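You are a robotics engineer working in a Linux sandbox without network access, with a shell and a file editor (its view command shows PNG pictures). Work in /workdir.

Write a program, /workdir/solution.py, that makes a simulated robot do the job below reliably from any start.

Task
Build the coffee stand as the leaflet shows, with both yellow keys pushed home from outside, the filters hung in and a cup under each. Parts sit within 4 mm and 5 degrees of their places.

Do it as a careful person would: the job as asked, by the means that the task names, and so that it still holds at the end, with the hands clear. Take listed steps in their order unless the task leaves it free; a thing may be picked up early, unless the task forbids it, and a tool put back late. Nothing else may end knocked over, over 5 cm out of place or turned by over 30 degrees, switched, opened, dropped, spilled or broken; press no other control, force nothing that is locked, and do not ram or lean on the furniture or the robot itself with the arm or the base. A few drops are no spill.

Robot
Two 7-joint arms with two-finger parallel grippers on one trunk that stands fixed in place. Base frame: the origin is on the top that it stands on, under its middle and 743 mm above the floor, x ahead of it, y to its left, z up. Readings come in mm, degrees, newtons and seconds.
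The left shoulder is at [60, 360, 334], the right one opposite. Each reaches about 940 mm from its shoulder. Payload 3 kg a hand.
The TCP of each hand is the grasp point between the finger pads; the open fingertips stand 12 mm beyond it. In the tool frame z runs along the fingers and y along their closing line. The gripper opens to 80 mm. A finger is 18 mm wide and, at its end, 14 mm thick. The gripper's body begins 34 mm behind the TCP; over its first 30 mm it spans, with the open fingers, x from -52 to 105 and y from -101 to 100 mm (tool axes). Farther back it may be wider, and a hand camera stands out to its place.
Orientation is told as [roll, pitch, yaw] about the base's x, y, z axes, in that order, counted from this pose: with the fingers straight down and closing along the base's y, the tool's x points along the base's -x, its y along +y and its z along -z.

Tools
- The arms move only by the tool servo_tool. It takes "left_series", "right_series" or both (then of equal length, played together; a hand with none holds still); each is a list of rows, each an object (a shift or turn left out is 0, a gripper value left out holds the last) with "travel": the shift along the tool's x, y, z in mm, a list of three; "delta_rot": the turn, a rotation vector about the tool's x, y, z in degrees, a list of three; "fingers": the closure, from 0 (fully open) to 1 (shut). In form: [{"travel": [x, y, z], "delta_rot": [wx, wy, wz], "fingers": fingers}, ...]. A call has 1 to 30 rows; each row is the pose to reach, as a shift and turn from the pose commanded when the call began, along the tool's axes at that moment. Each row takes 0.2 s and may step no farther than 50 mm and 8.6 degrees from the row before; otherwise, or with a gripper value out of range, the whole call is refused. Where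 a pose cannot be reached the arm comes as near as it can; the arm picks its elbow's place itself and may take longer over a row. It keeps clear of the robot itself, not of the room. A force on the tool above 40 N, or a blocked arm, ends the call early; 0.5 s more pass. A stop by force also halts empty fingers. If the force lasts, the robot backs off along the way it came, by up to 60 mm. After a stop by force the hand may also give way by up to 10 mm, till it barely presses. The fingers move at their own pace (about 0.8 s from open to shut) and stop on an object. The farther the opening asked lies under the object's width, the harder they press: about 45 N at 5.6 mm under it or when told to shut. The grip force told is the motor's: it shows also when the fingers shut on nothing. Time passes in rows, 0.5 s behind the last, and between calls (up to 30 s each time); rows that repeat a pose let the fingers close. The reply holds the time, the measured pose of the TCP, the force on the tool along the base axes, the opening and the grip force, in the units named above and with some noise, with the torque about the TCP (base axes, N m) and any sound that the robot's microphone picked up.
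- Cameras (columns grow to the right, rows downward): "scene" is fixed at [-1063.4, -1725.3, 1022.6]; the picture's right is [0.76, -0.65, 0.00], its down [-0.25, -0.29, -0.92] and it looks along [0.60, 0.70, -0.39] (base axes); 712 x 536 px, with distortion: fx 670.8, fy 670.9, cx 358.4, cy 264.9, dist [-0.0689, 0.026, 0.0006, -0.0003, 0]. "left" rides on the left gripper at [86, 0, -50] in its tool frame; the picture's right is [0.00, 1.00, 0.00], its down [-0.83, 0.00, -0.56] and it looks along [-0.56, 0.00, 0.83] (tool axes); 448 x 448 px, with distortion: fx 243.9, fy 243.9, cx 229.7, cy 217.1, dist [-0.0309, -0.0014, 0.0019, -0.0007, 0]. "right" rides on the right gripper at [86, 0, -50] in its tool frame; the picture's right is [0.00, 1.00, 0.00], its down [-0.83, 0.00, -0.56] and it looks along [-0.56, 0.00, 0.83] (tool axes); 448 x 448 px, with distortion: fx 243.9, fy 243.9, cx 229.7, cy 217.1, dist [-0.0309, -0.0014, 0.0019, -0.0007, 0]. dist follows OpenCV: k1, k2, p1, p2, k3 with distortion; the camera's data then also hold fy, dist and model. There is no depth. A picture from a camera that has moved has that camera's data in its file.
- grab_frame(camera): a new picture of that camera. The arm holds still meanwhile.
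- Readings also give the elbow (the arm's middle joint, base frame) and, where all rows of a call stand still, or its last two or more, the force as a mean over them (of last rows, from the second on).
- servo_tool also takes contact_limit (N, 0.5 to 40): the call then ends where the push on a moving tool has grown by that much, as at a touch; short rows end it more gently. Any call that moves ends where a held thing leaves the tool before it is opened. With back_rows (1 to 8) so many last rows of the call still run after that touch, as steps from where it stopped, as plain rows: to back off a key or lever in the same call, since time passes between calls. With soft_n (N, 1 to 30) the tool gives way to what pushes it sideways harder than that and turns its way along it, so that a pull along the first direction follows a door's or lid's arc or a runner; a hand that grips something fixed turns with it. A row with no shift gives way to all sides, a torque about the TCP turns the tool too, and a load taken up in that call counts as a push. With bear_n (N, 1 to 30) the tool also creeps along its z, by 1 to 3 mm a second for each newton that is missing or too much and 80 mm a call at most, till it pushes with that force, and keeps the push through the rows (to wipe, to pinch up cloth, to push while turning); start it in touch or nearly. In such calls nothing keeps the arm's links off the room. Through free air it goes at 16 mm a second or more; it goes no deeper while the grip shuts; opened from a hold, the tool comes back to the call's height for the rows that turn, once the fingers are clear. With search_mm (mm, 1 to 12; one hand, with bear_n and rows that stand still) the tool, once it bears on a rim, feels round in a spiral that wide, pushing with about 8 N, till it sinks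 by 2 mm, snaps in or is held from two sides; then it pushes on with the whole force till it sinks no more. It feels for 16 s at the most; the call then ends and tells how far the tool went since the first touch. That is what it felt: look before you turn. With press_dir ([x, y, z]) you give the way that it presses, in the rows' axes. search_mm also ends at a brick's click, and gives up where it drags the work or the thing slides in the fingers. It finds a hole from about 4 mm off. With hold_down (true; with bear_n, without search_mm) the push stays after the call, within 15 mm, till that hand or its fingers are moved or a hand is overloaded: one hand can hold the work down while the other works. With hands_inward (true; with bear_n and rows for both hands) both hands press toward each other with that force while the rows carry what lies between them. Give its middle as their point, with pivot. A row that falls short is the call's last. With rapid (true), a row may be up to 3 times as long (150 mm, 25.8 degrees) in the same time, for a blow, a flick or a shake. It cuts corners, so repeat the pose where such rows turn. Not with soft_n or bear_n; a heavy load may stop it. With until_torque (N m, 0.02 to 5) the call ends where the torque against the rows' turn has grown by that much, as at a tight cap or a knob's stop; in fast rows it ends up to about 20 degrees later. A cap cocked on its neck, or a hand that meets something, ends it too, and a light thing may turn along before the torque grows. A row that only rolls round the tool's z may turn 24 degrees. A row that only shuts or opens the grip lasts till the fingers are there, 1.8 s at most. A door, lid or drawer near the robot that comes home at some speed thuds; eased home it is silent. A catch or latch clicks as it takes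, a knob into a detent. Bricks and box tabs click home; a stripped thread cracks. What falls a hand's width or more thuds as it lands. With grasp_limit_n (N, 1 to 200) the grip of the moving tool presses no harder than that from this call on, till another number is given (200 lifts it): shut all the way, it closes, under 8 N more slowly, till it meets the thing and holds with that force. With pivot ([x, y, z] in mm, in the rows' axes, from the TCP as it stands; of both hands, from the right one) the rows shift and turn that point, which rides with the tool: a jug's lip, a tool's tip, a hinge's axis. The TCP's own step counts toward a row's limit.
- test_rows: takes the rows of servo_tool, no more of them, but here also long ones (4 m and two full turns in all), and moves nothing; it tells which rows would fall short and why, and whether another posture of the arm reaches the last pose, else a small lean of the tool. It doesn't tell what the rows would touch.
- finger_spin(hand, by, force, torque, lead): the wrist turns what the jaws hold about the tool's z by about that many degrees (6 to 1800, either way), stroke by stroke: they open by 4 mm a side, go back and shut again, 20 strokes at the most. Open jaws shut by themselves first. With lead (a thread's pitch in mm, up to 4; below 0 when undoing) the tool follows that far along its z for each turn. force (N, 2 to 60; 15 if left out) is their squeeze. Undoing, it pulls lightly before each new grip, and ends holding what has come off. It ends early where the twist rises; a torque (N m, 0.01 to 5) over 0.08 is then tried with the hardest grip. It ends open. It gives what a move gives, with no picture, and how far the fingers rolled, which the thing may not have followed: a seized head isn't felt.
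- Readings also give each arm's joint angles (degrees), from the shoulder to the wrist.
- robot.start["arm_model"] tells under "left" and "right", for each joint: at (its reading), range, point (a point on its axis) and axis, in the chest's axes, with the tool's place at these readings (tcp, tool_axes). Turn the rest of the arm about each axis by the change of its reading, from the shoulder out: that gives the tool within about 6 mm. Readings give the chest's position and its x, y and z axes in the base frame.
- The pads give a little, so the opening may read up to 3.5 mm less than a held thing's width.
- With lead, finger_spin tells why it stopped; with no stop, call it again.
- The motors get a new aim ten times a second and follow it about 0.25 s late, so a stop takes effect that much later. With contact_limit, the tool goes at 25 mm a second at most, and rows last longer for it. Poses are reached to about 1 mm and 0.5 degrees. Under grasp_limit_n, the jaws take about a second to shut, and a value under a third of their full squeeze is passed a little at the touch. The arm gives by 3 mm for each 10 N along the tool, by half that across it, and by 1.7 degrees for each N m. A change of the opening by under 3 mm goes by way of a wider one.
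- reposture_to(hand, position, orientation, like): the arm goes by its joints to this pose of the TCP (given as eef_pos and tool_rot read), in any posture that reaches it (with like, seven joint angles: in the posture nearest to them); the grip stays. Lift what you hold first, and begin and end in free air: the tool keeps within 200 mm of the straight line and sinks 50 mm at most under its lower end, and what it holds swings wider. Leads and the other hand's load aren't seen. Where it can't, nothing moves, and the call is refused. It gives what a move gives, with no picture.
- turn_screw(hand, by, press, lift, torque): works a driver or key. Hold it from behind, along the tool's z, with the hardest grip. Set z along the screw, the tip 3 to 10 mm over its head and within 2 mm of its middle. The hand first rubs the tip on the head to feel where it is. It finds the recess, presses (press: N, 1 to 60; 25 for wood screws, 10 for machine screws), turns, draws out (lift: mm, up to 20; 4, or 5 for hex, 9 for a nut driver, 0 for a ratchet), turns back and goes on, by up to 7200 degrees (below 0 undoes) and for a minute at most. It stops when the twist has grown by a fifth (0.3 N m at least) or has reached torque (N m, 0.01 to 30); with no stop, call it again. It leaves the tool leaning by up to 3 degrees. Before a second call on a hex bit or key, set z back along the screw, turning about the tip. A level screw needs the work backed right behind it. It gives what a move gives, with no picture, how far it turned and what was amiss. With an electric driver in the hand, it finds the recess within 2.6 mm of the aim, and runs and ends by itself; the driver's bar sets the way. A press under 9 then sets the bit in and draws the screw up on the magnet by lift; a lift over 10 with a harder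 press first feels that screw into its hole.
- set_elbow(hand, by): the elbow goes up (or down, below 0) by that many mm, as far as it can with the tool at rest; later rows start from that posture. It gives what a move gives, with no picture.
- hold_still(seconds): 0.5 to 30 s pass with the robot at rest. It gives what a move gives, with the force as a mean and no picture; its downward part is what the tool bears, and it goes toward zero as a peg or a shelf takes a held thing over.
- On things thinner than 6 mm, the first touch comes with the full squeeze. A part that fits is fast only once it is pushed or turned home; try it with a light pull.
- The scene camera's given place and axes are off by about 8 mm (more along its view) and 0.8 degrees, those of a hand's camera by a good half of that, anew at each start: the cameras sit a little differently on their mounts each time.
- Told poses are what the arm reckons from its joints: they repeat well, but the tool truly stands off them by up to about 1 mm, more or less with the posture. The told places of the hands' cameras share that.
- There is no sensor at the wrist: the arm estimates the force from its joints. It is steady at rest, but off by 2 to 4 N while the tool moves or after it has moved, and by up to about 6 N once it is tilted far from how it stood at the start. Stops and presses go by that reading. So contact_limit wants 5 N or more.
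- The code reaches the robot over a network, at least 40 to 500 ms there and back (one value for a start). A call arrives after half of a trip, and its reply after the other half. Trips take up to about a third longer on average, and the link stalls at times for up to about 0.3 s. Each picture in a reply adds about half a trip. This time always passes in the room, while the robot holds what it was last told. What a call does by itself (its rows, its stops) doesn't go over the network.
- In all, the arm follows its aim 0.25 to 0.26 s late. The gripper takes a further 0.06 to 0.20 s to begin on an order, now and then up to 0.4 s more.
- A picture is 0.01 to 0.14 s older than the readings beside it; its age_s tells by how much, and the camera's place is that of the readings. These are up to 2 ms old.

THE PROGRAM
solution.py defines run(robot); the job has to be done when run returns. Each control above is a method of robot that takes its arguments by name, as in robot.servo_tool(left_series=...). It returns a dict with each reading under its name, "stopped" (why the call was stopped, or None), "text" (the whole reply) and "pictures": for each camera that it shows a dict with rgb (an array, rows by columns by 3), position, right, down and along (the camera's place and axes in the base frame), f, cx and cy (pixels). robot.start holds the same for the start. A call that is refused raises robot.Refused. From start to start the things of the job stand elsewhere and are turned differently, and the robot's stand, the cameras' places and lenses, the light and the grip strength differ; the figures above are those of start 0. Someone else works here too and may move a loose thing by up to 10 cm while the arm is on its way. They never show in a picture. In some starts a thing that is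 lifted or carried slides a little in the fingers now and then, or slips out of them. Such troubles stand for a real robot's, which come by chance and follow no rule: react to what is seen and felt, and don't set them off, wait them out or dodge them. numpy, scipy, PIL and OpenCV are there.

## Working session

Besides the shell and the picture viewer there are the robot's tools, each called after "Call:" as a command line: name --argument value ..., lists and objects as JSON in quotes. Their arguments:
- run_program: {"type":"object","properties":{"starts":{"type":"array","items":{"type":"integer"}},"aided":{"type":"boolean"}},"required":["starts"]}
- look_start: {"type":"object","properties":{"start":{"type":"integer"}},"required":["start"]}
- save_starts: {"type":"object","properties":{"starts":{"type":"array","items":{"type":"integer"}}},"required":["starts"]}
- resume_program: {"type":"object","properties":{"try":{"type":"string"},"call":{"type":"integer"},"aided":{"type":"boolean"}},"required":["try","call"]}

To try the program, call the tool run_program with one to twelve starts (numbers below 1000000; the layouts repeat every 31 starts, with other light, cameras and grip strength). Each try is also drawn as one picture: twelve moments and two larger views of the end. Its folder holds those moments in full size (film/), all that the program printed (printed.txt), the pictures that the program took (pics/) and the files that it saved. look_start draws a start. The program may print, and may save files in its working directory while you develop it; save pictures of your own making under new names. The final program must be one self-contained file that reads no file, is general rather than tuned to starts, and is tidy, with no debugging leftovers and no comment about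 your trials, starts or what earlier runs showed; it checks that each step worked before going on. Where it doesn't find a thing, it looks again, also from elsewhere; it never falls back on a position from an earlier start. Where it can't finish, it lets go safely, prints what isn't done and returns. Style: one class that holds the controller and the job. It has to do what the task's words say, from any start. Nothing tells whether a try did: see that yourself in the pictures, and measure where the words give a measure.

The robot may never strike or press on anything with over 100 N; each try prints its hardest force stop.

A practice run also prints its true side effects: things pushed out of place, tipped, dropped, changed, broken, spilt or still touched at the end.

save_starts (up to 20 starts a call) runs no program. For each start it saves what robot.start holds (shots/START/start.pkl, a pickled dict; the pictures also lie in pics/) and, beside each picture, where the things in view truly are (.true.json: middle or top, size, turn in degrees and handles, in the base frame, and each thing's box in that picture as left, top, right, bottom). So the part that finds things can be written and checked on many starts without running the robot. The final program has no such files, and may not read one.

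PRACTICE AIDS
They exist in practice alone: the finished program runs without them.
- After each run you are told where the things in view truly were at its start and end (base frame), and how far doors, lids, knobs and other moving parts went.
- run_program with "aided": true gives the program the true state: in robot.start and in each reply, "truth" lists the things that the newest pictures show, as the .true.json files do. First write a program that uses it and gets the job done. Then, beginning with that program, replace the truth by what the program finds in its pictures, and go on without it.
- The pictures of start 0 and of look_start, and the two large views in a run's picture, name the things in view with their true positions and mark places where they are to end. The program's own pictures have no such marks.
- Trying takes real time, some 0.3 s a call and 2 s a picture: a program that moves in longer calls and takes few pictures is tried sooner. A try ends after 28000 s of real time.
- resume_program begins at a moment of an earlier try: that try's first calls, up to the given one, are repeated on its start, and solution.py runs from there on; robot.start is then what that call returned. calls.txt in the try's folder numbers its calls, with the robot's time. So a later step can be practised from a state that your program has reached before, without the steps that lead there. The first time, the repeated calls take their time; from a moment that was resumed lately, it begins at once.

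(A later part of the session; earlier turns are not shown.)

```bash
cd /workdir; cat src/50_arm.py src/70_move.py
```

```text
    # ------------------------------------------------------------- the arms' reach and room

    def arm_model(self, hand):
        model = self.state['arm_model'][hand]
        chest = pose(self.state['chest position'], np.transpose(self.state['chest axes']))
        axes = unit(np.array(model['axis']) @ chest[:3, :3].T)
        tool = chest @ pose(model['tcp'], Rotation.from_matrix(np.transpose(model['tool_axes'])).as_matrix())
        limits = np.radians(model['range']).T
        limits[1, 3] -= np.radians(5)       # folded farther, the arm is too near to itself
        return Record(at=np.radians(model['at']), limits=limits, tool=tool, axes=axes,
                      points=carry(chest, model['point']), cross=np.cross(np.eye(3), axes[:, None]))

    def joints(self, hand):
        return np.radians(self.state[hand + '_joint angles'])

    def forward(self, hand, angles):
        """For each row of joint angles: the tool's pose, and each joint's place and axis."""
        arm, angles = self.arms[hand], np.atleast_2d(angles)
        spin, origin, points, axes = np.tile(np.eye(3), (len(angles), 1, 1)), 0, [], []
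        for change, point, axis, cross in zip((angles - arm.at).T[..., None, None], arm.points, arm.axes, arm.cross):
            points.append(spin @ point + origin)
            axes.append(spin @ axis)
            spin = spin @ (np.eye(3) + np.sin(change) * cross + (1 - np.cos(change)) * (cross @ cross))
            origin = points[-1] - spin @ point
        tools = np.tile(np.eye(4), (len(angles), 1, 1))
        tools[:, :3, :3], tools[:, :3, 3] = spin @ arm.tool[:3, :3], spin @ arm.tool[:3, 3] + origin
        return tools, np.stack(points, 1), np.stack(axes, 1)

    def solve(self, hand, targets, angles, pull=0.15, rounds=45):
        """Joint angles for the targets, sought from the given ones, and which targets they reach."""
        low, high = self.arms[hand].limits + np.radians([[4], [-4]])
        for remaining in range(rounds, 0, -1):
            tools, points, axes = self.forward(hand, angles)
            spin = Rotation.from_matrix(targets[:, :3, :3] @ tools[:, :3, :3].transpose(0, 2, 1)).as_rotvec()
            error = np.c_[(targets - tools)[:, :3, 3] / 300, spin][..., None]
            columns = np.concatenate([np.cross(axes, tools[:, None, :3, 3] - points) / 300, axes], 2)
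            rows = columns.transpose(0, 2, 1)
            away = np.maximum(low + 0.4 - angles, 0) - np.maximum(angles - high + 0.4, 0)
            drift = (pull * (remaining > 6) * ((REST - angles) * EASE + 4 * away))[..., None]
            step = (drift + columns @ np.linalg.solve(rows @ columns + 1e-3 * np.eye(6), error - rows @ drift))[..., 0]
            angles = np.clip(angles + step / np.maximum(np.abs(step).max(1, keepdims=True) / 0.4, 1), low, high)
        return angles, np.linalg.norm(error, axis=(1, 2)) < 0.002

    def strain(self, hand, angles):
        """How awkward postures are: far from rest, near the joints' ends, or stretched out."""
        low, high = self.arms[hand].limits
        room = np.minimum(angles - low, high - angles)
        return ((EASE * (angles - REST) ** 2).sum(-1) / 4 + 2 * (ramp(room, 0.4, 0) ** 2).sum(-1)
                + 3 * ramp(angles[..., 3], 0.95, 0.45))

    def postures(self, hand, targets):
        """For each target a few ways to reach it, the easiest first, and how awkward each is."""
        targets, shoulder = np.array(targets), self.arms[hand].points[0]
        seeds = np.tile(POSTURE_SEEDS, (len(targets), 1, 1))
        x, y, _ = (targets[:, :3, 3] - 150 * targets[:, :3, 2] - shoulder).T
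        seeds[..., 0] += self.arms[hand].axes[0, 2] * np.arctan2(y, x)[:, None]
        angles, reached = self.solve(hand, targets.repeat(len(POSTURE_SEEDS), axis=0), seeds.reshape(-1, 7))
        costs = np.where(reached, self.strain(hand, angles), np.inf).reshape(len(targets), -1)
        order = np.argsort(costs, axis=1)
        return (np.take_along_axis(angles.reshape(seeds.shape), order[..., None], 1),
                np.take_along_axis(costs, order, 1))

    def arm_balls(self, hand, angles):
        """For each posture: the tool's pose, and balls (x, y, z, radius) that cover the arm."""
        tools, points, axes = self.forward(hand, angles)
        shoulder, upper, elbow, wrist = (points[:, i] for i in (1, 2, 3, 4))
        lower = elbow + (wrist - elbow) - axes[:, 4] * ((wrist - elbow) * axes[:, 4]).sum(1, keepdims=True)
        balls = [(shoulder + s * 60 * axes[:, 1], 68) for s in SIDES]
        balls += [(shoulder + t * (upper - shoulder), 64) for t in (0.3, 0.5, 0.7, 0.9)]
        balls += [(elbow + s * 50 * axes[:, 3], 66) for s in SIDES]
        balls += [(lower + t * (wrist - lower), 60) for t in (0.1, 0.3, 0.45)]
        balls += [(lower + t * (wrist - lower) + 75 * axes[:, 5], 42) for t in (0.55, 0.7, 0.85)]
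        balls += [(wrist + d * axes[:, 5], 55) for d in (-20, 30, 78)]
        return tools, np.stack([np.c_[centre, np.full(len(centre), radius)] for centre, radius in balls], 1)

    def whole_arm(self, hand, angles):
        """Balls that cover an arm with its hand in one posture."""
        tools, balls = self.arm_balls(hand, angles)
        cover = np.array([(0, -65, -65, 60), (0, 0, -65, 60), (0, 65, -65, 60), (90, 0, -70, 35), (0, 0, -10, 55),
                          (-25, 25, -140, 65), (0, 0, -200, 55), (0, 0, -255, 50)])
        return np.r_[balls[0], np.c_[carry(tools[0], cover[:, :3]), cover[:, 3]]]

    @staticmethod
    def room(balls, things, reach=40, floor=0):
        """For each row of balls, the least gap between them and the things or the table."""
        points, radii = balls[..., :3].reshape(-1, 3), balls[..., 3].ravel()
        gaps = np.minimum(distance_to(things, points, radii + reach), points[:, 2] - floor) - radii
        return gaps.reshape(len(balls), -1).min(1)

    @staticmethod
    def spread(poses, balls):
        """The balls of a body, once for each of its poses."""
        poses = np.array(poses)
        points = balls[:, :3] @ poses[:, :3, :3].transpose(0, 2, 1) + poses[:, None, :3, 3]
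        radii = balls[:, 3] if balls.shape[1] > 3 else np.zeros(len(balls))
        return np.concatenate([points, np.broadcast_to(radii[:, None], (*points.shape[:2], 1))], 2)

    def arm_room(self, hand, angles, things, other=None):
        """For each posture, the least gap between the arm and the things, the robot or the table."""
        tools, balls = self.arm_balls(hand, angles)
        partner = HANDS[hand == 'left']
        other = self.whole_arm(partner, self.joints(partner) if other is None else other)
        outer = np.concatenate([balls[:, 8:], self.spread(tools, hand_balls(80)[::12])], 1)

        def gaps(first, second):
            apart = np.linalg.norm(first[:, :, None, :3] - second[:, None, :, :3], axis=3)
            return (apart - first[:, :, None, 3] - second[:, None, :, 3]).min((1, 2))
        return np.min([self.room(balls[:, 6:], things), gaps(np.concatenate([balls, outer], 1), other[None]) - 25,
                       gaps(outer[:, 6:], balls[:, :5]) - 5, self.room(outer, self.all('trunk'), 60, -100) - 22], axis=0)

    def path_room(self, hand, start, end, opening):
        """The room along a turn of the joints, evenly, from one posture to another."""
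        angles = np.linspace(start, end, int(np.abs(end - start).max() / 0.035) + 2)
        tools, held = self.forward(hand, angles)[0], self.held[hand]
        things = self.besides(held)
        rooms = [self.arm_room(hand, angles, things), self.room(self.spread(tools, hand_balls(opening)), things)]
        if held:
            load = self.spread(tools @ held.in_hand, load_points(held.kind))
            upper = self.arm_balls(hand, angles)[1][:, :8]
            apart = np.linalg.norm(load[:, ::7, None, :3] - upper[:, None, :, :3], axis=3) - upper[:, None, :, 3]
            rooms += [self.room(load, things), apart.min((1, 2))]
        return np.min(rooms, axis=0), tools[:, :3, 3]

    def route(self, hand, start, goal, opening):
        """Postures that lead from one to another with room to spare, or None."""
        ends = [self.path_room(hand, q, q, opening)[0][0] for q in (start, goal)]

        def clear(first, second):
            rooms, places = self.path_room(hand, first, second, opening)
            need = np.full(len(rooms), 25.0)
            for angles, room, place in ((first, ends[0], places[0]), (second, ends[1], places[-1])):
                if angles is start or angles is goal:
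                    need = np.minimum(need, room - 2 + 0.12 * np.linalg.norm(places - place, axis=1))
            return (rooms >= need).all() and places[:, 2].max() < 750

        if clear(start, goal):
            return [goal]
        tools = self.forward(hand, [start, goal])[0]
        layers = []
        for angles, tool in zip((start, goal), tools):
            offsets = [(0, 0, rise) for rise in (70, 140, 220, 320)]
            offsets += list(self.chance.normal((0, 0, 170), 100, (14, 3)))
            found, reached = self.solve(hand, np.array([moved(tool, o) for o in offsets]),
                                        np.tile(angles, (len(offsets), 1)), pull=0, rounds=15)
            ways = (q for q in found[reached] if (clear(start, q) if angles is start else clear(q, goal)))
            layers.append(list(itertools.islice(ways, 4)))
        options = [[q] for q in layers[0] + layers[1]] + [list(pair) for pair in itertools.product(*layers)]
        for _ in range(30):
            between = (start + goal) / 2 + self.chance.normal(0, 0.45, 7)
            between[[1, 3]] = self.chance.normal((-0.2, 1.6), 0.3)
            options += [[a, np.clip(between, *self.arms[hand].limits + [[0.1], [-0.1]]), b]
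                        for a, b in itertools.product(layers[0][-1:], layers[1][-1:])]
        for option in options:
            if all(clear(a, b) for a, b in zip([start] + option, option + [goal])):
                return option + [goal]
        return None

    # ------------------------------------------------------------------- moving the arms

    def act(self, control, **arguments):
        """Calls a control and notes the readings; tells why the call was stopped, or None."""
        self.state = getattr(self.robot, control)(**arguments)
        for hand, thing in self.held.items():
            if thing:
                thing.pose = self.tool(hand) @ thing.in_hand
        return self.state['stopped']

    def opening(self, hand):
        return self.state[hand + '_opening']

    def force(self, hand):
        return np.array(self.state[hand + '_contact_force'])

    def slide(self, hand, target, speed=120, **options):
        """Moves the tool straight to a pose; tells why it was stopped on the way, or None."""
        start = self.tool(hand)
        distance, angle = gap(start, target)
        count = int(min(max(5 * distance / speed, angle / 5), 29)) + 1
        steps = [inverse(start) @ blend(start, target, (i + 1) / count) for i in range(count)]
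        rows = [dict(travel=step[:3, 3].tolist(),
                     delta_rot=Rotation.from_matrix(step[:3, :3]).as_rotvec(degrees=True).tolist()) for step in steps]
        return self.act('servo_tool', **{hand + '_series': rows}, **options)

    def feel(self, hand, target, limit=7):
        """Moves the tool slowly toward a pose till it touches something; tells how far short it stays."""
        self.slide(hand, target, 25, contact_limit=limit)
        return gap(self.tool(hand), target)[0]

    def set_fingers(self, hand, opening, **options):
        self.act('servo_tool', **{hand + '_series': [dict(fingers=1 - opening / 80)]}, **options)

    def swing(self, hand, goal):
        """Turns the joints evenly to a posture, in pieces that keep close to that way."""
        start = self.joints(hand)
        for angles in np.linspace(start, goal, int(np.abs(goal - start).max() / 1.0) + 2)[1:]:
            tool = self.forward(hand, angles)[0][0]
            angles_told = Rotation.from_matrix((tool @ DOWN)[:3, :3]).as_euler('xyz', degrees=True)
            try:
                stopped = self.act('reposture_to', hand=hand, position=tool[:3, 3].tolist(),
                                   orientation=angles_told.tolist(), like=np.degrees(angles).tolist())
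            except self.robot.Refused as refusal:
                stopped = str(refusal)
            if stopped:
                raise Setback(f'the {hand} arm was stopped on its way: {stopped}')

    def travel(self, hand, goal):
        """Brings an arm to a posture through free air, with the other one out of its way."""
        partner = HANDS[hand == 'left']
        if np.abs(self.joints(hand) - goal).max() < 0.01:
            return
        way = self.route(hand, self.joints(hand), goal, self.opening(hand))
        if way is None:
            raise Setback(f'no free way for the {hand} arm')
        for angles in way:
            self.swing(hand, angles)

    def look(self, hand):
        return self.make_view(hand, self.robot.grab_frame(camera=hand)['pictures'][hand])
```

```bash
cd /workdir; cat src/60_plan.py
```

```text
    # ------------------------------------------------------------------- planning a move

    def hand_room(self, tools, opening, things, floor=0):
        """The room that the hand has at each pose; a coarse look first spares most of the work."""
        balls = hand_balls(opening)
        rooms = self.room(self.spread(tools, balls[::9]), things, 36, floor)
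        close = np.flatnonzero((rooms > 0) & (rooms < 35))
        if len(close):
            rooms[close] = self.room(self.spread(np.array(tools)[close], balls), things, 15, floor)
        return np.minimum(rooms, 15)

    def stroke_room(self, tools, ways, opening, things, floor=0, shares=(0, 0.15, 0.35, 0.65, 1)):
        """The hand's least room on the straight ways that lead to the poses from the given offsets."""
        tools, rooms = np.array(tools), np.full(len(tools), 15.0)
        for share in shares:
            alive = np.flatnonzero(rooms > 0)
            if len(alive):
                poses = tools[alive]
                poses[:, :3, 3] += share * np.broadcast_to(ways, (len(tools), 3))[alive]
                rooms[alive] = np.minimum(rooms[alive], self.hand_room(poses, opening, things, floor))
        return rooms

    @staticmethod
    def sweep_room(points, way, things):
        """The least gap between the things and points that are moved along a way of offsets."""
        steps = resample([(0, 0, 0), *way], 8)[0]
        return distance_to(things, (points + steps[:, None]).reshape(-1, 3), 12).min()

    def way_out(self, thing, others, movable):
        """The way on which a thing comes free, and the things that would be lifted with it."""
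        points, up = points_of(thing), np.array([0, 0, HOVER])
        if thing.kind != 'filter':
            return [up / 9, up], [t for t in movable if self.sweep_room(points, [up], [t]) < (3 if t.kind == 'filter' else -1)]
        asides = [up / 9] + [carry(turn('z', yaw), step) for step in ((20, 0, 25), (45, 0, 4)) for yaw in range(0, 360, 30)]
        ways = [[aside, aside * [1, 1, 0] + 1.2 * up] for aside in asides]
        rooms = [min(self.sweep_room(points[::2], way, others), 1.5) - 0.03 * np.hypot(*way[0][:2]) for way in ways]
        return ways[np.argmax(rooms)], []

    def open_grasps(self, thing, others, movable, way):
        """The grasps that the hand can come in to, each with a cost and the things that are in its way."""
        found = []
        near = [t for t in others if distance_to([t], points_of(thing)[::5], 260).min() < 260]
        grasps = [g for g in GRASPS[thing.kind](thing.pose[2, :3]) if (thing.pose @ g.pose)[2, 2] < -0.55]
        for opening, group in itertools.groupby(sorted(grasps, key=lambda g: g.opening), lambda g: g.opening):
            group = list(group)
            tools = np.array([thing.pose @ g.pose for g in group])
            costs = np.where(self.stroke_room(tools, -HOVER * tools[:, :3, 2], opening, [thing]) > 0.4, 0, np.inf)
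            blockers = [[] for _ in group]
            for other in near:
                alive = np.flatnonzero(costs < np.inf)
                if not len(alive):
                    break
                rooms = self.stroke_room(tools[alive], -HOVER * tools[alive, :3, 2], opening, [other], -99)
                for offset in way:
                    shares = np.linspace(0, 1, int(np.linalg.norm(offset) / 30) + 2)[1:]
                    rooms = np.minimum(rooms, self.stroke_room(tools[alive], offset, opening, [other], -99, shares))
                blocked = rooms < (4 if other.kind == 'filter' else 1)
                toll = ASIDE[other.kind] if any(other is t for t in movable) else np.inf
                costs[alive] += np.where(blocked, toll, 1.5 * ramp(rooms, 12, 1))
                for i in alive[blocked]:
                    blockers[i].append(other)
            found += [Record(grasp=g, cost=g.cost + c, blockers=b) for g, c, b in zip(group, costs, blockers) if c < np.inf]
        return sorted(found, key=lambda option: option.cost)

    def stroke(self, hand, postures, costs, tools, things):
        """The first posture from which the arm follows a row of tool poses with ease, at its first pose."""
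        low, high = self.arms[hand].limits
        for angles in postures[costs < np.inf]:
            found, reached = self.solve(hand, np.array(tools), np.tile(angles, (len(tools), 1)), pull=0, rounds=12)
            if (reached.all() and np.abs(found - angles).max() < 0.9 and np.minimum(found - low, high - found).min() > 0.1
                    and self.arm_room(hand, found, things, PARKED).min() > 4):
                return found[0]
        return None

    def pickups(self, thing, others, movable, way, brief=False):
        """The ways in which either arm can come to a thing and take it along a way, the best first."""
        options = self.open_grasps(thing, others, movable, way)
        options = options[:15] + options[15::max(len(options) // (25 if brief else 70), 1)]
        found = []
        for hand in HANDS if options else ():
            tools = [thing.pose @ option.grasp.pose for option in options]
            for option, tool, postures, costs in zip(options, tools, *self.postures(hand, tools)):
                if costs[0] < np.inf:
                    stay = [t for t in others if all(t is not b for b in option.blockers)]
                    row = [tool @ shift(z=-HOVER), tool, *(moved(tool, w) for w in way)]
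                    found.append(Record(thing=thing, hand=hand, grasp=option.grasp, blockers=option.blockers, way=way,
                                        cost=option.cost + costs[0] + self.doubt(hand, thing, option.grasp),
                                        taking=functools.cache(functools.partial(self.stroke, hand, postures, costs, row, stay))))
        return sorted(found, key=lambda pickup: pickup.cost)

    def doubt(self, hand, thing, chosen):
        """A cost for ways that are like those that went wrong before."""
        return sum(0.3 + 1.5 * (hand == other) * (gap(chosen.pose, frame)[1] < 20)
                   for other, kind, frame in self.failures if kind == thing.kind)

    def liftings(self, thing, others, movable=(), brief=False):
        way, burdens = self.way_out(thing, others, movable)
        found = self.pickups(thing, [t for t in others if all(t is not b for b in burdens)], movable, way, brief)
        for pickup in found:
            pickup.blockers = burdens + pickup.blockers
            pickup.cost += sum(ASIDE[t.kind] for t in burdens)
        return found

    def moves(self, pickups, goals, others):
        """Yields the ways to set a thing down at one of the goals after one of the pickups, the best first.

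        A goal has a `pose` for the thing, a `cost`, and the `way` to that pose as offsets from it.
        """
        pairs = [(pickup.cost + goal.cost + 0.5 * (1 + tool[2, 2]), pickup, goal, tool)
                 for goal in goals for pickup in pickups
                 if (tool := goal.pose @ pickup.grasp.pose)[2, 2] < 0.3 and (pickup.grasp.seats or goal.place is None)]
        pairs.sort(key=lambda pair: pair[0])
        for first in range(0, min(len(pairs), 1200), 150):
            batch = [pair for pair in pairs[first:first + 150]
                     if self.hand_room([pair[3]], pair[1].grasp.opening, others)[0] > 0.5]
            options = []
            for hand in HANDS:
                own = [pair for pair in batch if pair[1].hand == hand]
                options += zip(own, *self.postures(hand, [pair[3] for pair in own])) if own else []
            for (cost, pickup, goal, tool), postures, costs in sorted(options, key=lambda o: o[0][0] + o[2][0]):
                ways = [*goal.way, -HOVER * tool[:3, 2]]
                if (costs[0] == np.inf or pickup.taking() is None
                        or self.stroke_room([tool] * len(ways), ways, pickup.grasp.opening, others).min() < 0.5):
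                    continue
                setting = self.stroke(pickup.hand, postures, costs, [moved(tool, w) for w in ways] + [tool], others)
                if setting is not None:
                    yield Record(**{**vars(pickup), 'cost': cost + costs[0]}, goal=goal, setting=setting)

    def all(self, kind):
        return [thing for thing in self.things if thing.kind == kind]

    def stand(self):
        """The base's pose, turned so that its y axis points to the front, where the handles go."""
        base = self.all('base')[0].pose if self.site is None else self.site
        return base if base[:3, 1] @ self.front > 0 else base @ turn('z', 180)

    def seats(self, kind, side, turns=None):
        """Where a thing of a kind may sit in the stand, on one side of its middle."""
        up, out = np.array([0, 0, 1.0]), side * self.stand()[:3, 0]
        if kind == 'upright':
            places = [shift(side * MORTISE_X, 0, BASE_TOP - TENON) @ turn('yz', -90, yaw) for yaw in (0, 180)]
            way = [70 * up, (TENON + 12) * up]
        elif kind == 'board':
            places, way = [shift(z=SHOULDER_Z) @ turn('z', yaw) for yaw in (0, 180)], [85 * up, 50 * up]
        elif kind == 'key':
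            places = [turn('z', 90 - 90 * side) @ shift(MORTISE_X + 7, 0, BOARD_TOP) @ turn('z', 180)]
            way = [42 * out + 50 * up, 42 * out + 3 * up]
        else:
            places = [shift(side * SEAT_X, 0, SEAT_Z if kind == 'cup' else BOARD_TOP) @ turn('z', 90 + yaw)
                      for yaw in turns or [0]]
            way = [70 * up, 15 * up] if kind == 'cup' else [125 * up, 60 * up]
        return [spot(self.stand() @ place, way, place=place, side=side, final=not turns) for place in places]

    def open_sides(self, kind):
        taken = [thing.seat.side for thing in self.all(kind) if thing.seat and thing.seat.final]
        return [side for side in sides_of(kind) if side not in taken]

    def free_seats(self, thing, turns=None):
        """The seats that no other thing of its kind fills; a thing that is in one stays on that side."""
        taken = [other.seat.side for other in self.all(thing.kind) if other.seat and other is not thing]
        return [seat for side in sides_of(thing.kind) if side not in taken for seat in self.seats(thing.kind, side, turns)]

    def built(self, kinds):
        """The stand's parts of these kinds, as they will sit."""
        return [part(kind, self.stand() if kind == 'base' else self.seats(kind, side)[0].pose)
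                for kind in kinds for side in sides_of(kind)]

    @staticmethod
    def loose(thing):
        return thing.kind in ASIDE and thing.seat is None

    def chart_table(self, views):
        """Notes which points lie well within the table's top."""
        xs, ys = (np.arange(low - 100, high + 100, 20) for low, high in TABLE)
        points = lattice(xs, ys, [0])
        bare, seen = np.zeros(len(points)), np.zeros(len(points))
        for view in views:
            shown = self.in_sight(view, points, self.things)
            bare[shown] += self.sample(self.colour(view, 'plain'), self.project(view, points[shown]))
            seen += shown
        nearest = distance_to(self.things[1:], points, 300)
        top = ((bare > 0.7 * seen) | (nearest < 60) | (distance_to(self.things[:1], points, 90) < 90)) & (nearest < 300)
        within = cv2.erode(top.reshape(len(xs), -1).astype(np.uint8), np.ones((7, 7)), borderValue=0)
        self.top = points[within.ravel() > 0, :2]

    def rests(self, thing, clear_of=(), count=45):
        """Places on the table, as goals, where a thing is in nobody's way and easy to take up again."""
        kind, others = thing.kind, self.besides(thing)
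        reserved = self.built(STEPS[:1]) + ([part('rack', self.rack_home)] if self.rack_home is not None and kind != 'rack' else [])
        if self.site is not None:
            reserved.append(part('base', blend(self.all('base')[0].pose, self.site, 0.5)))
        places = self.top[self.chance.integers(len(self.top), size=2500)] + self.chance.uniform(-8, 8, (2500, 2))
        lyings = [LYING[kind][i] for i in self.chance.integers(len(LYING[kind]), size=len(places))]
        frames = np.array([shift(*place) @ turn('z', self.chance.uniform(0, 360)) for place in places])
        points = np.concatenate([self.spread([frame @ lying.after], load_points(kind)[::len(load_points(kind)) // 40])
                                 for frame, lying in zip(frames, lyings)])[..., :3]
        cells = np.round((points[..., :2] - self.top[0]) / 20) @ [1000, 1]
        gaps, spare, apart = (distance_to(things, points.reshape(-1, 3), 130).reshape(len(frames), -1).min(1)
                              for things in (others, reserved, clear_of))
        fits = (np.isin(cells, np.round((self.top - self.top[0]) / 20) @ [1000, 1]).all(1)
                & (gaps > (45 if kind == 'filter' else 22)) & (spare > 45) & (apart > 105))
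        reach = np.linalg.norm(places[:, None] - [arm.points[0, :2] for arm in self.arms.values()], axis=2)
        costs = (ramp(gaps, 110, 20) + ramp(spare, 130, 45) + np.array([lying.cost for lying in lyings])
                 + np.linalg.norm(places - self.middle(thing)[:2], axis=1) / (200 if kind == 'rack' else 700))
        merit = costs + 2 * ramp(reach.min(1), 330, 200) + ramp(reach.max(1), 700, 900) * (kind != 'rack')
        best = [i for i in np.argsort(merit + self.chance.uniform(0, 0.7, len(costs))) if fits[i]][:count]
        return [spot(frames[i] @ lyings[i].pose, [np.array([0, 0, h]) for h in (HOVER, 25)], costs[i],
                     after=frames[i] @ lyings[i].after) for i in best]

    def onward(self, thing, rest):
        """What it will cost to bring a thing from a rest to its seat, when its turn has come."""
        earlier = STEPS[:STEPS.index(thing.kind)]
        others = [t for t in self.besides(thing) if t.kind not in earlier] + self.built(earlier)
        pickups = self.liftings(part(thing.kind, rest.after), others, brief=True)
        seats = [seat for seat in self.free_seats(thing) if rest.side in (None, seat.side)]
        move = next(self.moves(pickups, seats, others), None)
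        if move is None and thing.kind == 'filter' and rest.place is None:
            move = next(self.moves(pickups, self.free_seats(thing, ASKEW), others), None)
            return move.cost + DETOUR if move else np.inf
        return move.cost if move else np.inf

    def detour(self, thing, pickups, rests):
        """The best move to one of the rests, counting the way on from there."""
        best, tried = None, []
        for move in self.moves(pickups, rests, self.besides(thing)):
            if thing.kind == 'rack':
                return move
            if all(move.goal is not goal for goal in tried):
                tried.append(move.goal)
                move.cost += DETOUR + min(self.onward(thing, move.goal), 12)
                best = move if best is None or move.cost < best.cost else best
                if len(tried) > 14 or (len(tried) > 2 and best.cost < pickups[0].cost + 11):
                    break
        return best

    def next_move(self, thing, goals=None, keep=()):
        """The next move toward bringing a thing to one of the goals, or else out of the way of `keep`."""
        others = self.besides(thing)
        pickups = self.liftings(thing, others, [t for t in others if self.loose(t) and all(t is not k for k in keep)])
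        if not pickups:
            return None
        move = next(self.moves(pickups, goals, others), None) if goals else None
        if move is None and goals and thing.kind == 'filter' and thing.seat is None:
            move = self.detour(thing, pickups, self.free_seats(thing, ASKEW))
        if move is None or (move.cost > pickups[0].cost + 6 and thing.kind != 'filter'):
            roundabout = self.detour(thing, pickups, self.rests(thing, keep))
            move = min(filter(None, (move, roundabout)), key=lambda m: m.cost, default=None)
        if move and move.blockers:
            blockers = sorted(move.blockers, key=lambda t: t.kind != 'filter')
            first = next(filter(None, (self.next_move(blocker, None, [*keep, thing]) for blocker in blockers)), None)
            return first and Record(**{**vars(first), 'cost': move.cost})
        return move

    def choose_site(self):
        """A place for the base at which both its ends are in easy reach, and the drag that brings it there."""
        base = self.all('base')[0]
        others, rim = self.besides(base), carry(base.pose, resample(frame_line(0, 155, 65, 7), 9)[0])
        fixed = [t for t in others if not self.loose(t)]
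        shoulders = np.array([arm.points[0, :2] for arm in self.arms.values()])
        options = []
        for offset in lattice(np.arange(-120, 260, 12), np.arange(-180, 220, 12), [0]):
            ends = carry(base.pose, [(s * 186, 0, 0) for s in SIDES])[:, :2] + offset[:2]
            reach = np.linalg.norm(ends[:, None] - shoulders, axis=2)
            room = distance_to(fixed, rim[::3] + offset, 200).min()
            cramp = 12 * ramp(reach.min(), 292, 235) + 12 * ramp(room, 125, 45) + 6 * ramp(reach.max(), 780, 900)
            options.append((cramp + np.linalg.norm(offset) / 120 + offset.any(), offset))
        best = None
        for cost, offset in sorted(options, key=lambda option: option[0])[:250]:
            if best and cost > best.cost:
                break
            if not offset.any():
                best = Record(cost=cost, offset=None, blockers=[])
                continue
            gaps = [self.sweep_room(rim, [offset], [t]) - min(distance_to([t], rim, 12).min() - 1, 6) for t in others]
            blockers = [t for t, room in zip(others, gaps) if room < 0]
            cost += sum(ASIDE.get(t.kind, np.inf) for t in blockers) / 2
            if best is None or cost < best.cost:
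                best = Record(cost=cost, offset=offset, blockers=blockers)
        return best
```

```bash
cd /workdir; cat build.py devhook.py dry.py dev.py par.sh e2.py
```

```text
import glob,sys,re
def source(dev=True,skip=()):
    t=''.join(open(f).read() for f in sorted(glob.glob('/workdir/src/*.py')) if not any(s in f for s in skip))
    if not dev: t=''.join(l for l in t.splitlines(True) if not l.rstrip().endswith('#DEV'))
    return t
if __name__=='__main__':
    mode=sys.argv[1] if len(sys.argv)>1 else 'dev'
    t=source(mode!='final')
    if mode!='final':
        t+='\n\n'+open('/workdir/devhook.py').read()
        if mode!='dev': t+='\n\n'+open(mode).read()
    compile(t,'solution.py','exec'); open('/workdir/solution.py','w').write(t)
# ---- dev only
import sys, time, pickle, os, traceback
np.set_printoptions(precision=1, suppress=True, linewidth=200)
class Dev(CoffeeStand):
    def __init__(self, robot):
        self.logf = open('log.txt', 'w'); self.t0 = time.time(); self.ncall = 0; self.shots = []; self.truth = robot.start.get('truth')
        super().__init__(robot)
    def log(self, *a):
        print('[%d %.0fs r%.0f]' % (self.ncall, self.state['t'], time.time() - self.t0), *a, file=self.logf, flush=True)
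    def act(self, control, **k):
        self.ncall += 1
        h = k.get('hand') or ('left' if 'left_series' in k else 'right')
        try:
            r = super().act(control, **k)
        except self.robot.Refused as e:
            self.log(' ', control, h, 'REFUSED', e); raise
        s = self.state
        extra = {a: b for a, b in k.items() if a not in ('hand', 'left_series', 'right_series', 'position', 'orientation', 'like')}
        if control == 'reposture_to': extra = 'dq=%.0f' % np.abs(np.array(k['like']) - s[h + '_joint angles']).max()
        snd = [l for l in s['text'].splitlines() if 'sound' in l.lower() or 'heard' in l.lower() or 'micro' in l.lower()]
        self.log(' ', control[:5], h[0], extra, s[h + '_eef_pos'], 'F', s[h + '_contact_force'], 'op', s[h + '_opening'], r or '', *snd)
        if self.chatty or 'search_mm' in k or 'bear_n' in k: self.log('     TEXT', s['text'][:260].replace('\n', ' | '))
        return r
    def look(self, hand):
        self.ncall += 1
        r = self.robot.grab_frame(camera=hand); self.truth = r.get('truth')
        self.shots.append(dict(cam=hand, pic=r['pictures'][hand], st={k: v for k, v in self.state.items() if k != 'pictures'}, truth=r.get('truth'), call=self.ncall,
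                               things=[Record(**vars(t)) for t in self.things], mount=dict(self.mount), tint=dict(self.table_tint), held={h: next((i for i, t in enumerate(self.things) if t is self.held[h]), None) for h in HANDS}))
        pickle.dump(self.shots[-1], open('shot%03d.pkl' % self.ncall, 'wb'))
        self.log('  look', hand[0])
        return self.make_view(hand, r['pictures'][hand])
    def load_world(self, n):
        th, self.mount, self.table_tint = pickle.load(open('/workdir/sv/w%d.pkl' % n, 'rb'))
        self.things = [t for t in th if t.kind != 'filter'] + pickle.load(open('/workdir/sv/filters.pkl', 'rb'))[n]
        self.things = [part(t.kind, t.pose) for t in self.things]
        for u in self.all('upright'):
            if abs(heading(u.pose)) > 90: u.pose = u.pose @ shift(228) @ turn('z', 180)
def start_no():
    return int(os.getcwd().split('start')[-1].split('_')[0])
def run(robot):
    job = Dev(robot)
    pickle.dump({k: v for k, v in robot.start.items() if k != 'pictures'}, open('start.pkl', 'wb'))
    try:
        main(job)
    except Exception:
        job.log(traceback.format_exc()); print(traceback.format_exc()[-600:])
def main(job):
    job.build()
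from dev import *
import plan2d
class Dry(CoffeeStand):
    def setq(s,h,q):
        T=s.forward(h,q)[0][0]; s.state=dict(s.state); s.state[h+'_joint angles']=np.degrees(q); s.state[h+'_eef_pos']=T[:3,3]
        s.state[h+'_tool_rot']=Rotation.from_matrix((T@DOWN)[:3,:3]).as_euler('xyz',degrees=True)
    def go(s,h,q,op):
        w=s.route(h,s.joints(h),q,op)
        if w is None: s.o.append('!!NOROUTE')
        s.setq(h,q)
    def sl(s,h,T): s.setq(h,s.solve(h,T[None],s.joints(h)[None],pull=0,rounds=15)[0][0])
    def perform(s,m):
        h=m.hand; o=HANDS[h=='left']; t=m.thing
        if np.abs(s.joints(o)-PARKED).max()>0.1: s.go(o,PARKED,80)
        s.go(h,m.taking(),m.grasp.opening); T=t.pose@m.grasp.pose; s.sl(h,moved(T,m.way[-1])); s.held[h]=t; t.in_hand=inverse(m.grasp.pose)
        s.go(h,m.setting,m.grasp.width); s.held[h]=None
        if t.kind=='rack' and s.rack_home is None: s.rack_home=t.pose
        a=T; b=m.goal.pose@m.grasp.pose
        s.o.append('%s%s%s%.0f/%.0f'%(t.kind[0].upper() if m.goal.final else t.kind[:2], '^' if m.goal.place is not None and not m.goal.final else ':',h[0],np.degrees(np.arccos(min(1,-a[2,2]))),np.degrees(np.arccos(min(1,-b[2,2])))))
        t.pose=m.goal.after; t.seat=m.goal if m.goal.place is not None else None
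        s.sl(h,b@shift(z=-HOVER)); s.n+=1
def dry(n):
    job,V,T=world(n); job.__class__=Dry; job.o=[]; job.n=0; t0=time.time(); job.chart_table(V)
    for h in HANDS: job.setq(h,PARKED)
    base=job.all('base')[0]; site=job.choose_site(); ims=[plan2d.draw(job.things,str(n),.45,np.c_[job.top,job.top[:,0]*0])]
    if site.offset is not None:
        job.site=moved(base.pose,site.offset); job.o.append('site%s%s'%(site.offset[:2],''.join(t.kind[0] for t in site.blockers)))
        for _ in range(12):
            site=job.choose_site(); job.site=moved(base.pose,site.offset); bl=site.blockers
            if not bl:
                oth=job.besides(base); P=job.pickups(base,oth,[t for t in oth if job.loose(t)],[site.offset,site.offset+[0,0,60]]); P=[p for p in P if p.taking() is not None]
                if not P: job.o.append('!!NODRAG'); break
                bl=P[0].blockers
                if not bl: job.o.append('drag'+P[0].hand[0]); break
            m=next(filter(None,(job.next_move(b) for b in bl)),None)
            if m is None: job.o.append('!!NOCLEAR'); break
            job.perform(m)
        base.pose=job.site; job.site=None
    for kind in STEPS[1:]:
        for _ in range(10):
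            todo=[t for t in job.all(kind) if not(t.seat and t.seat.final)]
            if not todo: break
            todo=[t for t in todo if t.seat] or todo
            m=min(filter(None,(job.next_move(t,job.free_seats(t)) for t in todo)),key=lambda m:m.cost,default=None)
            if m is None:
                job.o.append('!!STUCK'+kind); t=todo[0]; t.seat=job.free_seats(t)[0]; t.pose=t.seat.pose; continue
            job.perform(m)
        if kind=='upright': ims.append(plan2d.draw(job.things,str(n),.45))
        if job.rack_home is not None:
            r=job.all('rack')[0]; m=job.next_move(r,[spot(job.rack_home,[np.array([0,0,h]) for h in (90,25)])])
            if m is None or m.thing is not r or gap(m.goal.pose,job.rack_home)[0]>1: job.o.append('!!RACK'); r.pose=job.rack_home
            else: job.perform(m)
            job.rack_home=None
    cv2.imwrite(f'v/dry{n}.png',np.hstack(ims))
    print(n,'%ds'%(time.time()-t0),job.n,*job.o,flush=True)
if __name__=='__main__':
    for a in sys.argv[1:]: dry(int(a))
import build,pickle,time,sys
open('/workdir/_sol.py','w').write(build.source())
import _sol
from _sol import *
from data import load
from mont import mont
np.set_printoptions(precision=2,suppress=True,linewidth=200)
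KIND={'cloth filter':'filter','coffee stand base':'base','enamel cup':'cup','filter board':'board','filter drying rack':'rack','leaflet':'leaflet','painted upright':'upright','tenon key':'key'}
def mk(n,extra=()):
    S,T=load(n); job=CoffeeStand(Record(start=S[0]['start'])); V=[]
    for s in list(S)+list(extra):
        job.state=s['st']; V.append(job.make_view(s['cam'],s['pic']))
    return job,V,T
def true_thing(t):
    k=KIND[t['name']]; P=pose([*t['centre'][:2],0])@turn('z',t['yaw'])
    if k=='rack': P=P@turn('z',90)
    if k=='key': P=P@turn('z',180)@shift(-7)
    if k=='cup': P=P@shift(-11.5)
    if k=='upright': P=P@shift(-114,0,7)
    if k=='leaflet': P=P@turn('z',90)@shift(-78)
    return part(k,P)
def overlay(job,view,things,scale=2,crop=None,gain=None,flip=True):
    im=view.rgb[...,::-1].astype(float); im=np.clip(im*(gain or 110/np.median(im)),0,255).astype(np.uint8)
    x0=y0=0
    if crop is not None:
        c=job.project(view,np.array([crop[0]],float))[0]; r=crop[1]; x0,y0=int(c[0]-r),int(c[1]-r)
        im=cv2.warpAffine(im,np.float32([[1,0,-x0],[0,1,-y0]]),(2*r,2*r))
    im=cv2.resize(im,None,fx=scale,fy=scale,interpolation=cv2.INTER_CUBIC)
    for t in things:
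        if t.kind=='trunk': continue
        p,d=job.visible_edges(t,view,[o for o in job.things if o is not t])
        if len(p):
            for u in (job.project(view,carry(t.pose,p))-[x0,y0]+.5)*scale-.5:
                cv2.circle(im,(int(u[0]*16),int(u[1]*16)),14,(255,0,255) if t.kind!='upright' else (255,255,0),-1,cv2.LINE_AA,4)
    return np.ascontiguousarray(im[::-1,::-1]) if flip else im
def calib(job,V,T):
    for h in HANDS: job.find_pads(h,[v for v in V if v.hand==h][:6])
    th=[true_thing(t) for t in T]; job.things+=[t for t in th if t.kind not in('filter','upright')]
    bb=[t for t in th if t.kind in('base','board')]
    job.fit(bb,V,reaches=(6,5,4,3,2,2,2),calibrate=True); return th,bb
def dm(job,h):
    D=inverse(MOUNT)@job.mount[h]; return np.r_[D[:3,3],np.degrees(Rotation.from_matrix(D[:3,:3]).as_rotvec())]
def true_c(t):
    return np.array(t['centre'])
def my_c(job,t):
    c={'filter':(32,0,-35),'leaflet':(96,0,133),'cup':(11.5,0,29)}.get(t.kind)
    return job.middle(t) if c is None else carry(t.pose,c)
def compare(job,T,full=False):
    out=[]
    for t in T:
        k=KIND[t['name']]; c=[x for x in job.things if x.kind==k]
        if not c: out.append(k+':MISSING'); continue
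        b=min(c,key=lambda x:np.linalg.norm(my_c(job,x)-t['centre'])); e=np.linalg.norm(my_c(job,b)-t['centre'])
        dy=heading(b.pose)-t['yaw']+{'key':180,'rack':90,'leaflet':-90}.get(k,0); m=180 if k in('base','board','rack') else 360
        dy=(dy+m/2)%m-m/2
        if k=='upright': dy=0 if abs(heading(b.pose))<70 else 180
        if k=='filter': dy=np.degrees(np.arccos(b.pose[2,2]))-t['tilt']
        bad=e>5 or abs(dy)>5
        if bad or full: out.append('%s%s %.1f/%.0f/%.2f'%('!!' if bad else '',k[:2],e,dy,b.match))
    return ' '.join(out)
def world(n):
    job,V,T=mk(n); th,job.mount,job.table_tint=pickle.load(open(f'sv/w{n}.pkl','rb'))
    job.things=[t for t in th if t.kind!='filter']+pickle.load(open('sv/filters.pkl','rb'))[n]
    job.things=[part(t.kind,t.pose) for t in job.things]
    for u in job.all('upright'):
        if abs(heading(u.pose))>90: u.pose=u.pose@shift(228)@turn('z',180)
        t=min([t for t in T if KIND[t['name']]=='upright'],key=lambda t:np.linalg.norm(job.middle(u)-t['centre'])); u.pose=moved(u.pose,t['centre']-job.middle(u))
    return job,V,T
def desc(p):
    if p is None: return 'NONE'
    a=p.thing.pose@p.grasp.pose; b=p.goal.pose@p.grasp.pose
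    return '%s%.1f x%d t%d/%d'%(p.hand[0],p.cost,p.grasp.pose[0,3],np.degrees(np.arccos(min(1,-a[2,2]))),np.degrees(np.arccos(min(1,-b[2,2]))))
export OMP_NUM_THREADS=1 OPENBLAS_NUM_THREADS=1; (python3 $1 $(seq 0 15) > v/o1.txt 2>&1 & sleep 2; python3 $1 $(seq 16 30) > v/o2.txt 2>&1; wait); cat v/o1.txt v/o2.txt
import re
def main(job):
    n=start_no(); job.load_world(n); data=[]; rng=np.random.default_rng(n)
    def to(h,T):
        q,c=job.postures(h,[T]); job.travel(h,q[0,0]); job.slide(h,T)
    if n in (1,2):
        h=HANDS[n==1]; o=HANDS[n!=1]
        job.travel(o,PARKED)
        for k in range(22):
            for _ in range(200):
                T=shift(rng.uniform(280,480),rng.uniform(-700,-100) if n==1 else rng.uniform(-400,200),rng.uniform(200,300))@turn('z',rng.uniform(0,360))@turn('y',rng.choice([0,20,35,50,65]))@turn('z',rng.choice([0,180,90,-90],p=[.4,.4,.1,.1]))@DOWN
                q,c=job.postures(h,[T])
                if c[0,0]<2.5 and job.path_room(h,q[0,0],q[0,0],80)[0][0]>20: break
            try: job.travel(h,q[0,0])
            except Setback as e: job.log(e); continue
            T=job.tool(h); p=T[:3,3]
            tg=[(60,-360,p[2]),(60,-360,60),(p[0],p[1],-80),(150,-360,0),(150,-200,0),(130,-520,0)] if n==1 else [(60,-360,p[2]),(60,-360,60),(160,-330,30),(60,360,100),(0,0,200),(100,-150,30),(500,-600,20)]
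            for t in tg:
                w=unit(np.array(t,float)-p)*10; d=T[:3,:3].T@w
                r=job.robot.test_rows(**{h+'_series':[dict(travel=(d*k).tolist()) for k in range(1,31)]})
                data.append(dict(h=h,q=job.joints(h),o=job.joints(o),T=T,w=w,text=r['text']))
            pickle.dump(data,open('data.pkl','wb'))
    else:
        job.travel('right',PARKED)
        S=job.stand(); base=job.all('base')[0]; tilt={25:0,28:24}[n]
        job.set_fingers('left',60)
        c=[S@turn('z',90)@shift(z=SEAT_Z+12*np.cos(np.radians(tilt))+9*np.sin(np.radians(tilt)))@turn('y',-tilt)@turn('z',y)@DOWN for y in (0,180)]
        G=min(c,key=lambda T:job.postures('left',[T])[1][0,0])
        to('left',G@shift(z=-90)); v=job.look('left'); S0=base.pose.copy(); job.refit(base,[v],FLAT); job.log('base',base.match,base.pose[:3,3]); G=base.pose@inverse(S0)@G
        job.slide('left',moved(G,(0,0,12))); job.log('G',G[:3,3]); job.feel('left',moved(G,(0,0,-8)),6); job.act('hold_still',seconds=1)
        job.set_fingers('left',0); job.look('left'); G=job.tool('left')
        for d,yaw in (((-30,0,0),0),((-60,0,0),0),((-90,0,0),0),((-90,-30,0),0),((-90,-30,0),10),((-60,-30,0),0)):
            job.slide('left',pose(G[:3,3]+d,turn('z',yaw)[:3,:3]@G[:3,:3]),40); job.log(job.state['left_tool_rot'],job.state['left_ft_torque']); job.look('left'); job.log([t for t in job.truth if 'base' in t['name']])
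        job.set_fingers('left',60); job.slide('left',moved(job.tool('left'),(0,0,120))); job.look('left')
```

```bash
cd /workdir; time bash par.sh dry.py
```

```text
0 27s 11 site[132.  96.]bc bo:l12/12 cu:r0/0 dragl U:r24/66 cu:l15/15 !!STUCKupright C:l0/0 C:r0/0 B:l0/0 K:l0/0 K:r15/15 fi^r22/65 F:l7/7 !!STUCKfilter
1 16s 13 site[ 84. 168.]bk bo:l0/0 ke:r20/20 dragl U:r34/56 U:l34/56 C:r30/30 C:r15/15 B:l0/0 K:r0/0 ke:l15/15 K:l0/0 F:r52/21 fi^r31/72 F:l7/7
2 17s 12 site[96. 36.]c cu:l0/0 dragl U:r34/56 ra:r30/30 U:r34/56 ra:r30/30 C:l0/0 C:r30/30 B:l0/0 !!STUCKkey !!STUCKkey fi^r42/72 F:l7/7 fi^r13/72 F:l14/14
3 21s 13 site[ 96. 144.]b bo:r0/0 dragl U:r12/78 U:r34/56 C:r15/15 C:r15/15 B:l0/0 ke:r0/0 K:l0/0 !!STUCKkey fi^r21/75 F:r45/45 fi:r47/48 fi^r20/71 F:r32/32
/workdir/dry.py:16: UserWarning: Gimbal lock detected. Setting third angle to zero since it is not possible to uniquely determine all angles.
  s.go(h,m.setting,m.grasp.width); s.held[h]=None
/workdir/dry.py:21: UserWarning: Gimbal lock detected. Setting third angle to zero since it is not possible to uniquely determine all angles.
  s.sl(h,b@shift(z=-HOVER)); s.n+=1
4 35s 15 site[ 84. 180.]bck bo:r0/0 cu:l0/0 ke:r0/0 dragl U:r0/90 fi:r35/44 ra:r30/30 U:r45/45 ra:r30/30 C:l0/0 C:r0/0 B:r0/0 K:r0/0 !!STUCKkey F:r30/72 !!NOROUTE fi^r26/57 F:r7/7
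5 25s 15 site[ 60. 168.]b bo:l12/12 dragl U:l24/66 !!STUCKupright !!NOROUTE C:r0/0 !!NOROUTE cu:l0/0 C:l0/0 B:l12/12 K:l0/0 ke:l20/20 K:r30/30 fi^r32/72 F:r45/45 ra:r42/42 fi^l22/63 F:r0/0 ra:r42/42
6 19s 14 site[ 84. 120.]bk bo:r0/0 ke:r30/30 dragl U:l34/56 fi:r22/20 ra:r15/15 U:r34/56 ra:r15/15 !!NOROUTE C:r0/0 C:r30/30 B:r0/0 K:r0/0 !!NOROUTE ke:l0/0 K:l0/0 F:r21/64 !!STUCKfilter
7 20s 15 site[ 60. 168.]b bo:l0/0 dragl U:r12/78 fi:r22/13 U:r34/56 C:r15/15 !!NOROUTE cu:l0/0 C:l0/0 B:l0/0 K:l0/0 K:r0/0 F:r30/72 ra:r42/42 fi^r22/71 F:r32/32 ra:r42/42
8 16s 14 site[72. 48.]k ke:l20/20 dragl U:r34/56 fi:r15/23 U:r34/56 !!NOROUTE C:l0/0 cu:r0/0 C:r30/30 B:r12/12 K:l0/0 ke:r0/0 K:l0/0 F:r30/72 fi:r47/48 F:r41/66
9 19s 12 site[ 36. 132.]b bo:r0/0 dragl U:r34/56 fi:r41/40 U:r45/45 C:l0/0 C:r15/15 B:r0/0 K:r0/0 !!STUCKkey fi^r20/71 F:r32/32 fi^r42/73 F:r14/14
10 14s 8 site[72. 96.]b bo:r12/12 dragl U:r24/66 !!STUCKupright C:r15/15 C:r15/15 B:l0/0 ke:r45/45 K:r30/30 !!STUCKkey F:r28/23 !!STUCKfilter
11 21s 13 site[84. 12.]c cu:l0/0 dragl U:r34/56 fi:r34/30 fi:r20/20 ra:r30/30 U:r24/66 ra:r30/30 C:l0/0 C:r30/30 B:l0/0 !!STUCKkey !!STUCKkey F:r30/72 fi^r30/72 F:l7/7
12 25s 16 site[60. 12.]c cu:l0/0 dragl U:l34/56 fi:r54/22 U:r24/66 C:l0/0 C:r0/0 B:l0/0 K:l15/15 K:r30/30 fi^r30/72 F:l7/7 ra:r42/42 fi:r34/35 fi^r20/71 F:r32/32 ra:r42/42
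13 26s 10 site[108.   0.]c cu:l0/0 dragl U:r34/56 !!STUCKupright !!NOROUTE C:l0/0 C:r0/0 B:r12/12 K:l0/0 ke:r20/20 K:r0/0 fi^r21/65 F:l0/0 !!STUCKfilter
14 22s 13 site[12. 36.] dragl U:r24/66 fi:r22/18 U:r45/45 C:l0/0 cu:l0/0 C:l15/15 B:l0/0 K:l0/0 !!STUCKkey F:r21/64 fi^r33/72 fi:r46/10 fi^r17/58 F:l24/24
15 32s 16 site[ 96. 108.]bk bo:l0/0 ke:l0/0 dragl U:r24/66 !!NOROUTE ra:r42/42 !!STUCKupright !!NOROUTE ra:r42/42 !!NOROUTE C:l0/0 C:r15/15 B:l0/0 K:r15/15 K:l15/15 fi^r21/64 F:l7/7 !!NOROUTE ra:r42/42 fi^r45/45 F:l7/7 ra:r42/42
16 16s 12 site[48. 48.]b bo:l12/12 dragl U:l34/56 fi:r40/42 U:r24/66 C:r0/0 C:l0/0 B:l0/0 K:r15/15 ke:r0/0 K:l0/0 fi^r30/72 F:l7/7 !!STUCKfilter
17 8s 7 site[84. 36.]c cu:r0/0 dragl U:r34/56 U:r34/56 !!NOROUTE C:r0/0 C:r30/30 B:r24/24 !!STUCKkey !!STUCKkey F:l35/36 !!STUCKfilter
18 28s 10 site[120.  84.]b bo:r0/0 dragl U:r34/56 cu:l15/15 fi:l6/40 !!STUCKupright C:l0/0 C:r0/0 B:r0/0 K:l0/0 !!STUCKkey fi^l30/72 F:r7/7 !!STUCKfilter
19 19s 13 site[48. 24.] dragl U:r34/56 fi:r30/21 ra:r42/42 U:r24/66 ra:r42/42 !!NOROUTE C:l0/0 C:l15/15 B:r12/12 K:l15/15 !!STUCKkey fi^r25/58 F:l7/7 fi^r20/71 F:l7/7
20 21s 13 site[ 72. 108.]bc bo:l0/0 cu:r0/0 dragl U:r34/56 fi:r23/23 !!STUCKupright C:r0/0 cu:r30/30 C:r15/15 B:l0/0 !!STUCKkey !!STUCKkey fi^r30/72 F:l7/7 ra:r42/42 F:r28/53 ra:r42/42
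21 23s 13 site[ 60. 168.]b bo:l0/0 dragl U:r24/66 U:r34/56 C:l0/0 C:r0/0 B:l0/0 K:r0/0 !!STUCKkey fi^r12/74 F:r45/45 ra:r42/42 fi^r22/64 F:r7/7 ra:r42/42
22 18s 13 site[ 96. 120.]b bo:l0/0 dragl U:l34/56 fi:r22/22 cu:l0/0 U:r24/66 !!NOROUTE C:l0/0 !!NOROUTE C:r15/15 B:l0/0 ke:l0/0 K:l0/0 ke:r20/20 K:r0/0 F:r30/72 !!STUCKfilter
23 20s 12 site[ 60. -12.] dragl U:r24/66 cu:r30/30 U:r34/56 C:l0/0 C:r0/0 B:r12/12 K:l0/0 K:r15/15 fi^r32/32 F:l32/32 fi^r46/46 F:l0/0
24 18s 10 site[72. 24.]k ke:l15/15 dragl U:r34/56 !!STUCKupright C:l0/0 C:r30/30 B:r12/12 K:l0/0 !!STUCKkey fi^r22/72 F:l32/32 fi^r40/73 F:l7/7
25 16s 11 site[36. 24.] dragl U:r34/56 !!NOROUTE up:l20/20 !!NOROUTE U:r34/56 !!NOROUTE C:r0/0 C:l0/0 !!NOROUTE !!NOROUTE B:l24/24 K:l15/15 !!STUCKkey F:r21/64 fi:r48/49 fi^r20/71 F:r32/32
26 13s 12 site[ 72. 180.]bk bo:l0/0 ke:l0/0 dragl U:r34/56 U:l34/56 C:l0/0 C:r0/0 B:l0/0 K:l0/0 K:r15/15 F:r32/32 fi^r49/48 F:l7/7
27 35s 18 site[ 72. -12.] dragl U:r34/56 fi:r19/20 ra:r42/42 cu:l0/0 up:r34/34 U:r34/56 ra:r42/42 C:l0/0 C:r15/15 B:r24/24 K:l15/15 !!STUCKkey fi^r30/72 F:l7/7 ra:r42/42 fi:r34/35 fi^r40/73 F:l7/7 ra:r42/42
28 10s 6 site[36. 36.] dragl U:r34/56 !!STUCKupright C:r0/0 !!NOROUTE C:l0/0 !!STUCKboard !!NOROUTE K:l30/30 !!STUCKkey fi^r22/65 F:l7/7 !!STUCKfilter
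29 22s 16 site[ 36. 156.]b bo:l0/0 dragl U:r12/78 fi:r56/28 fi:r21/47 ra:r42/42 U:r34/56 ra:r42/42 C:r15/15 C:l15/15 B:l0/0 ra:r42/42 K:r0/0 !!STUCKkey ra:r42/42 F:r40/73 fi^r21/64 F:r7/7
30 12s 12 site[120. 144.]bk bo:l0/0 ke:r0/0 dragl U:r34/56 !!NOROUTE U:r34/56 !!NOROUTE C:l0/0 C:r0/0 B:l0/0 K:r0/0 K:r30/30 F:r11/10 fi^r37/35 F:l7/7
real	6m5.443s
user	10m25.375s
sys	0m20.495s
```

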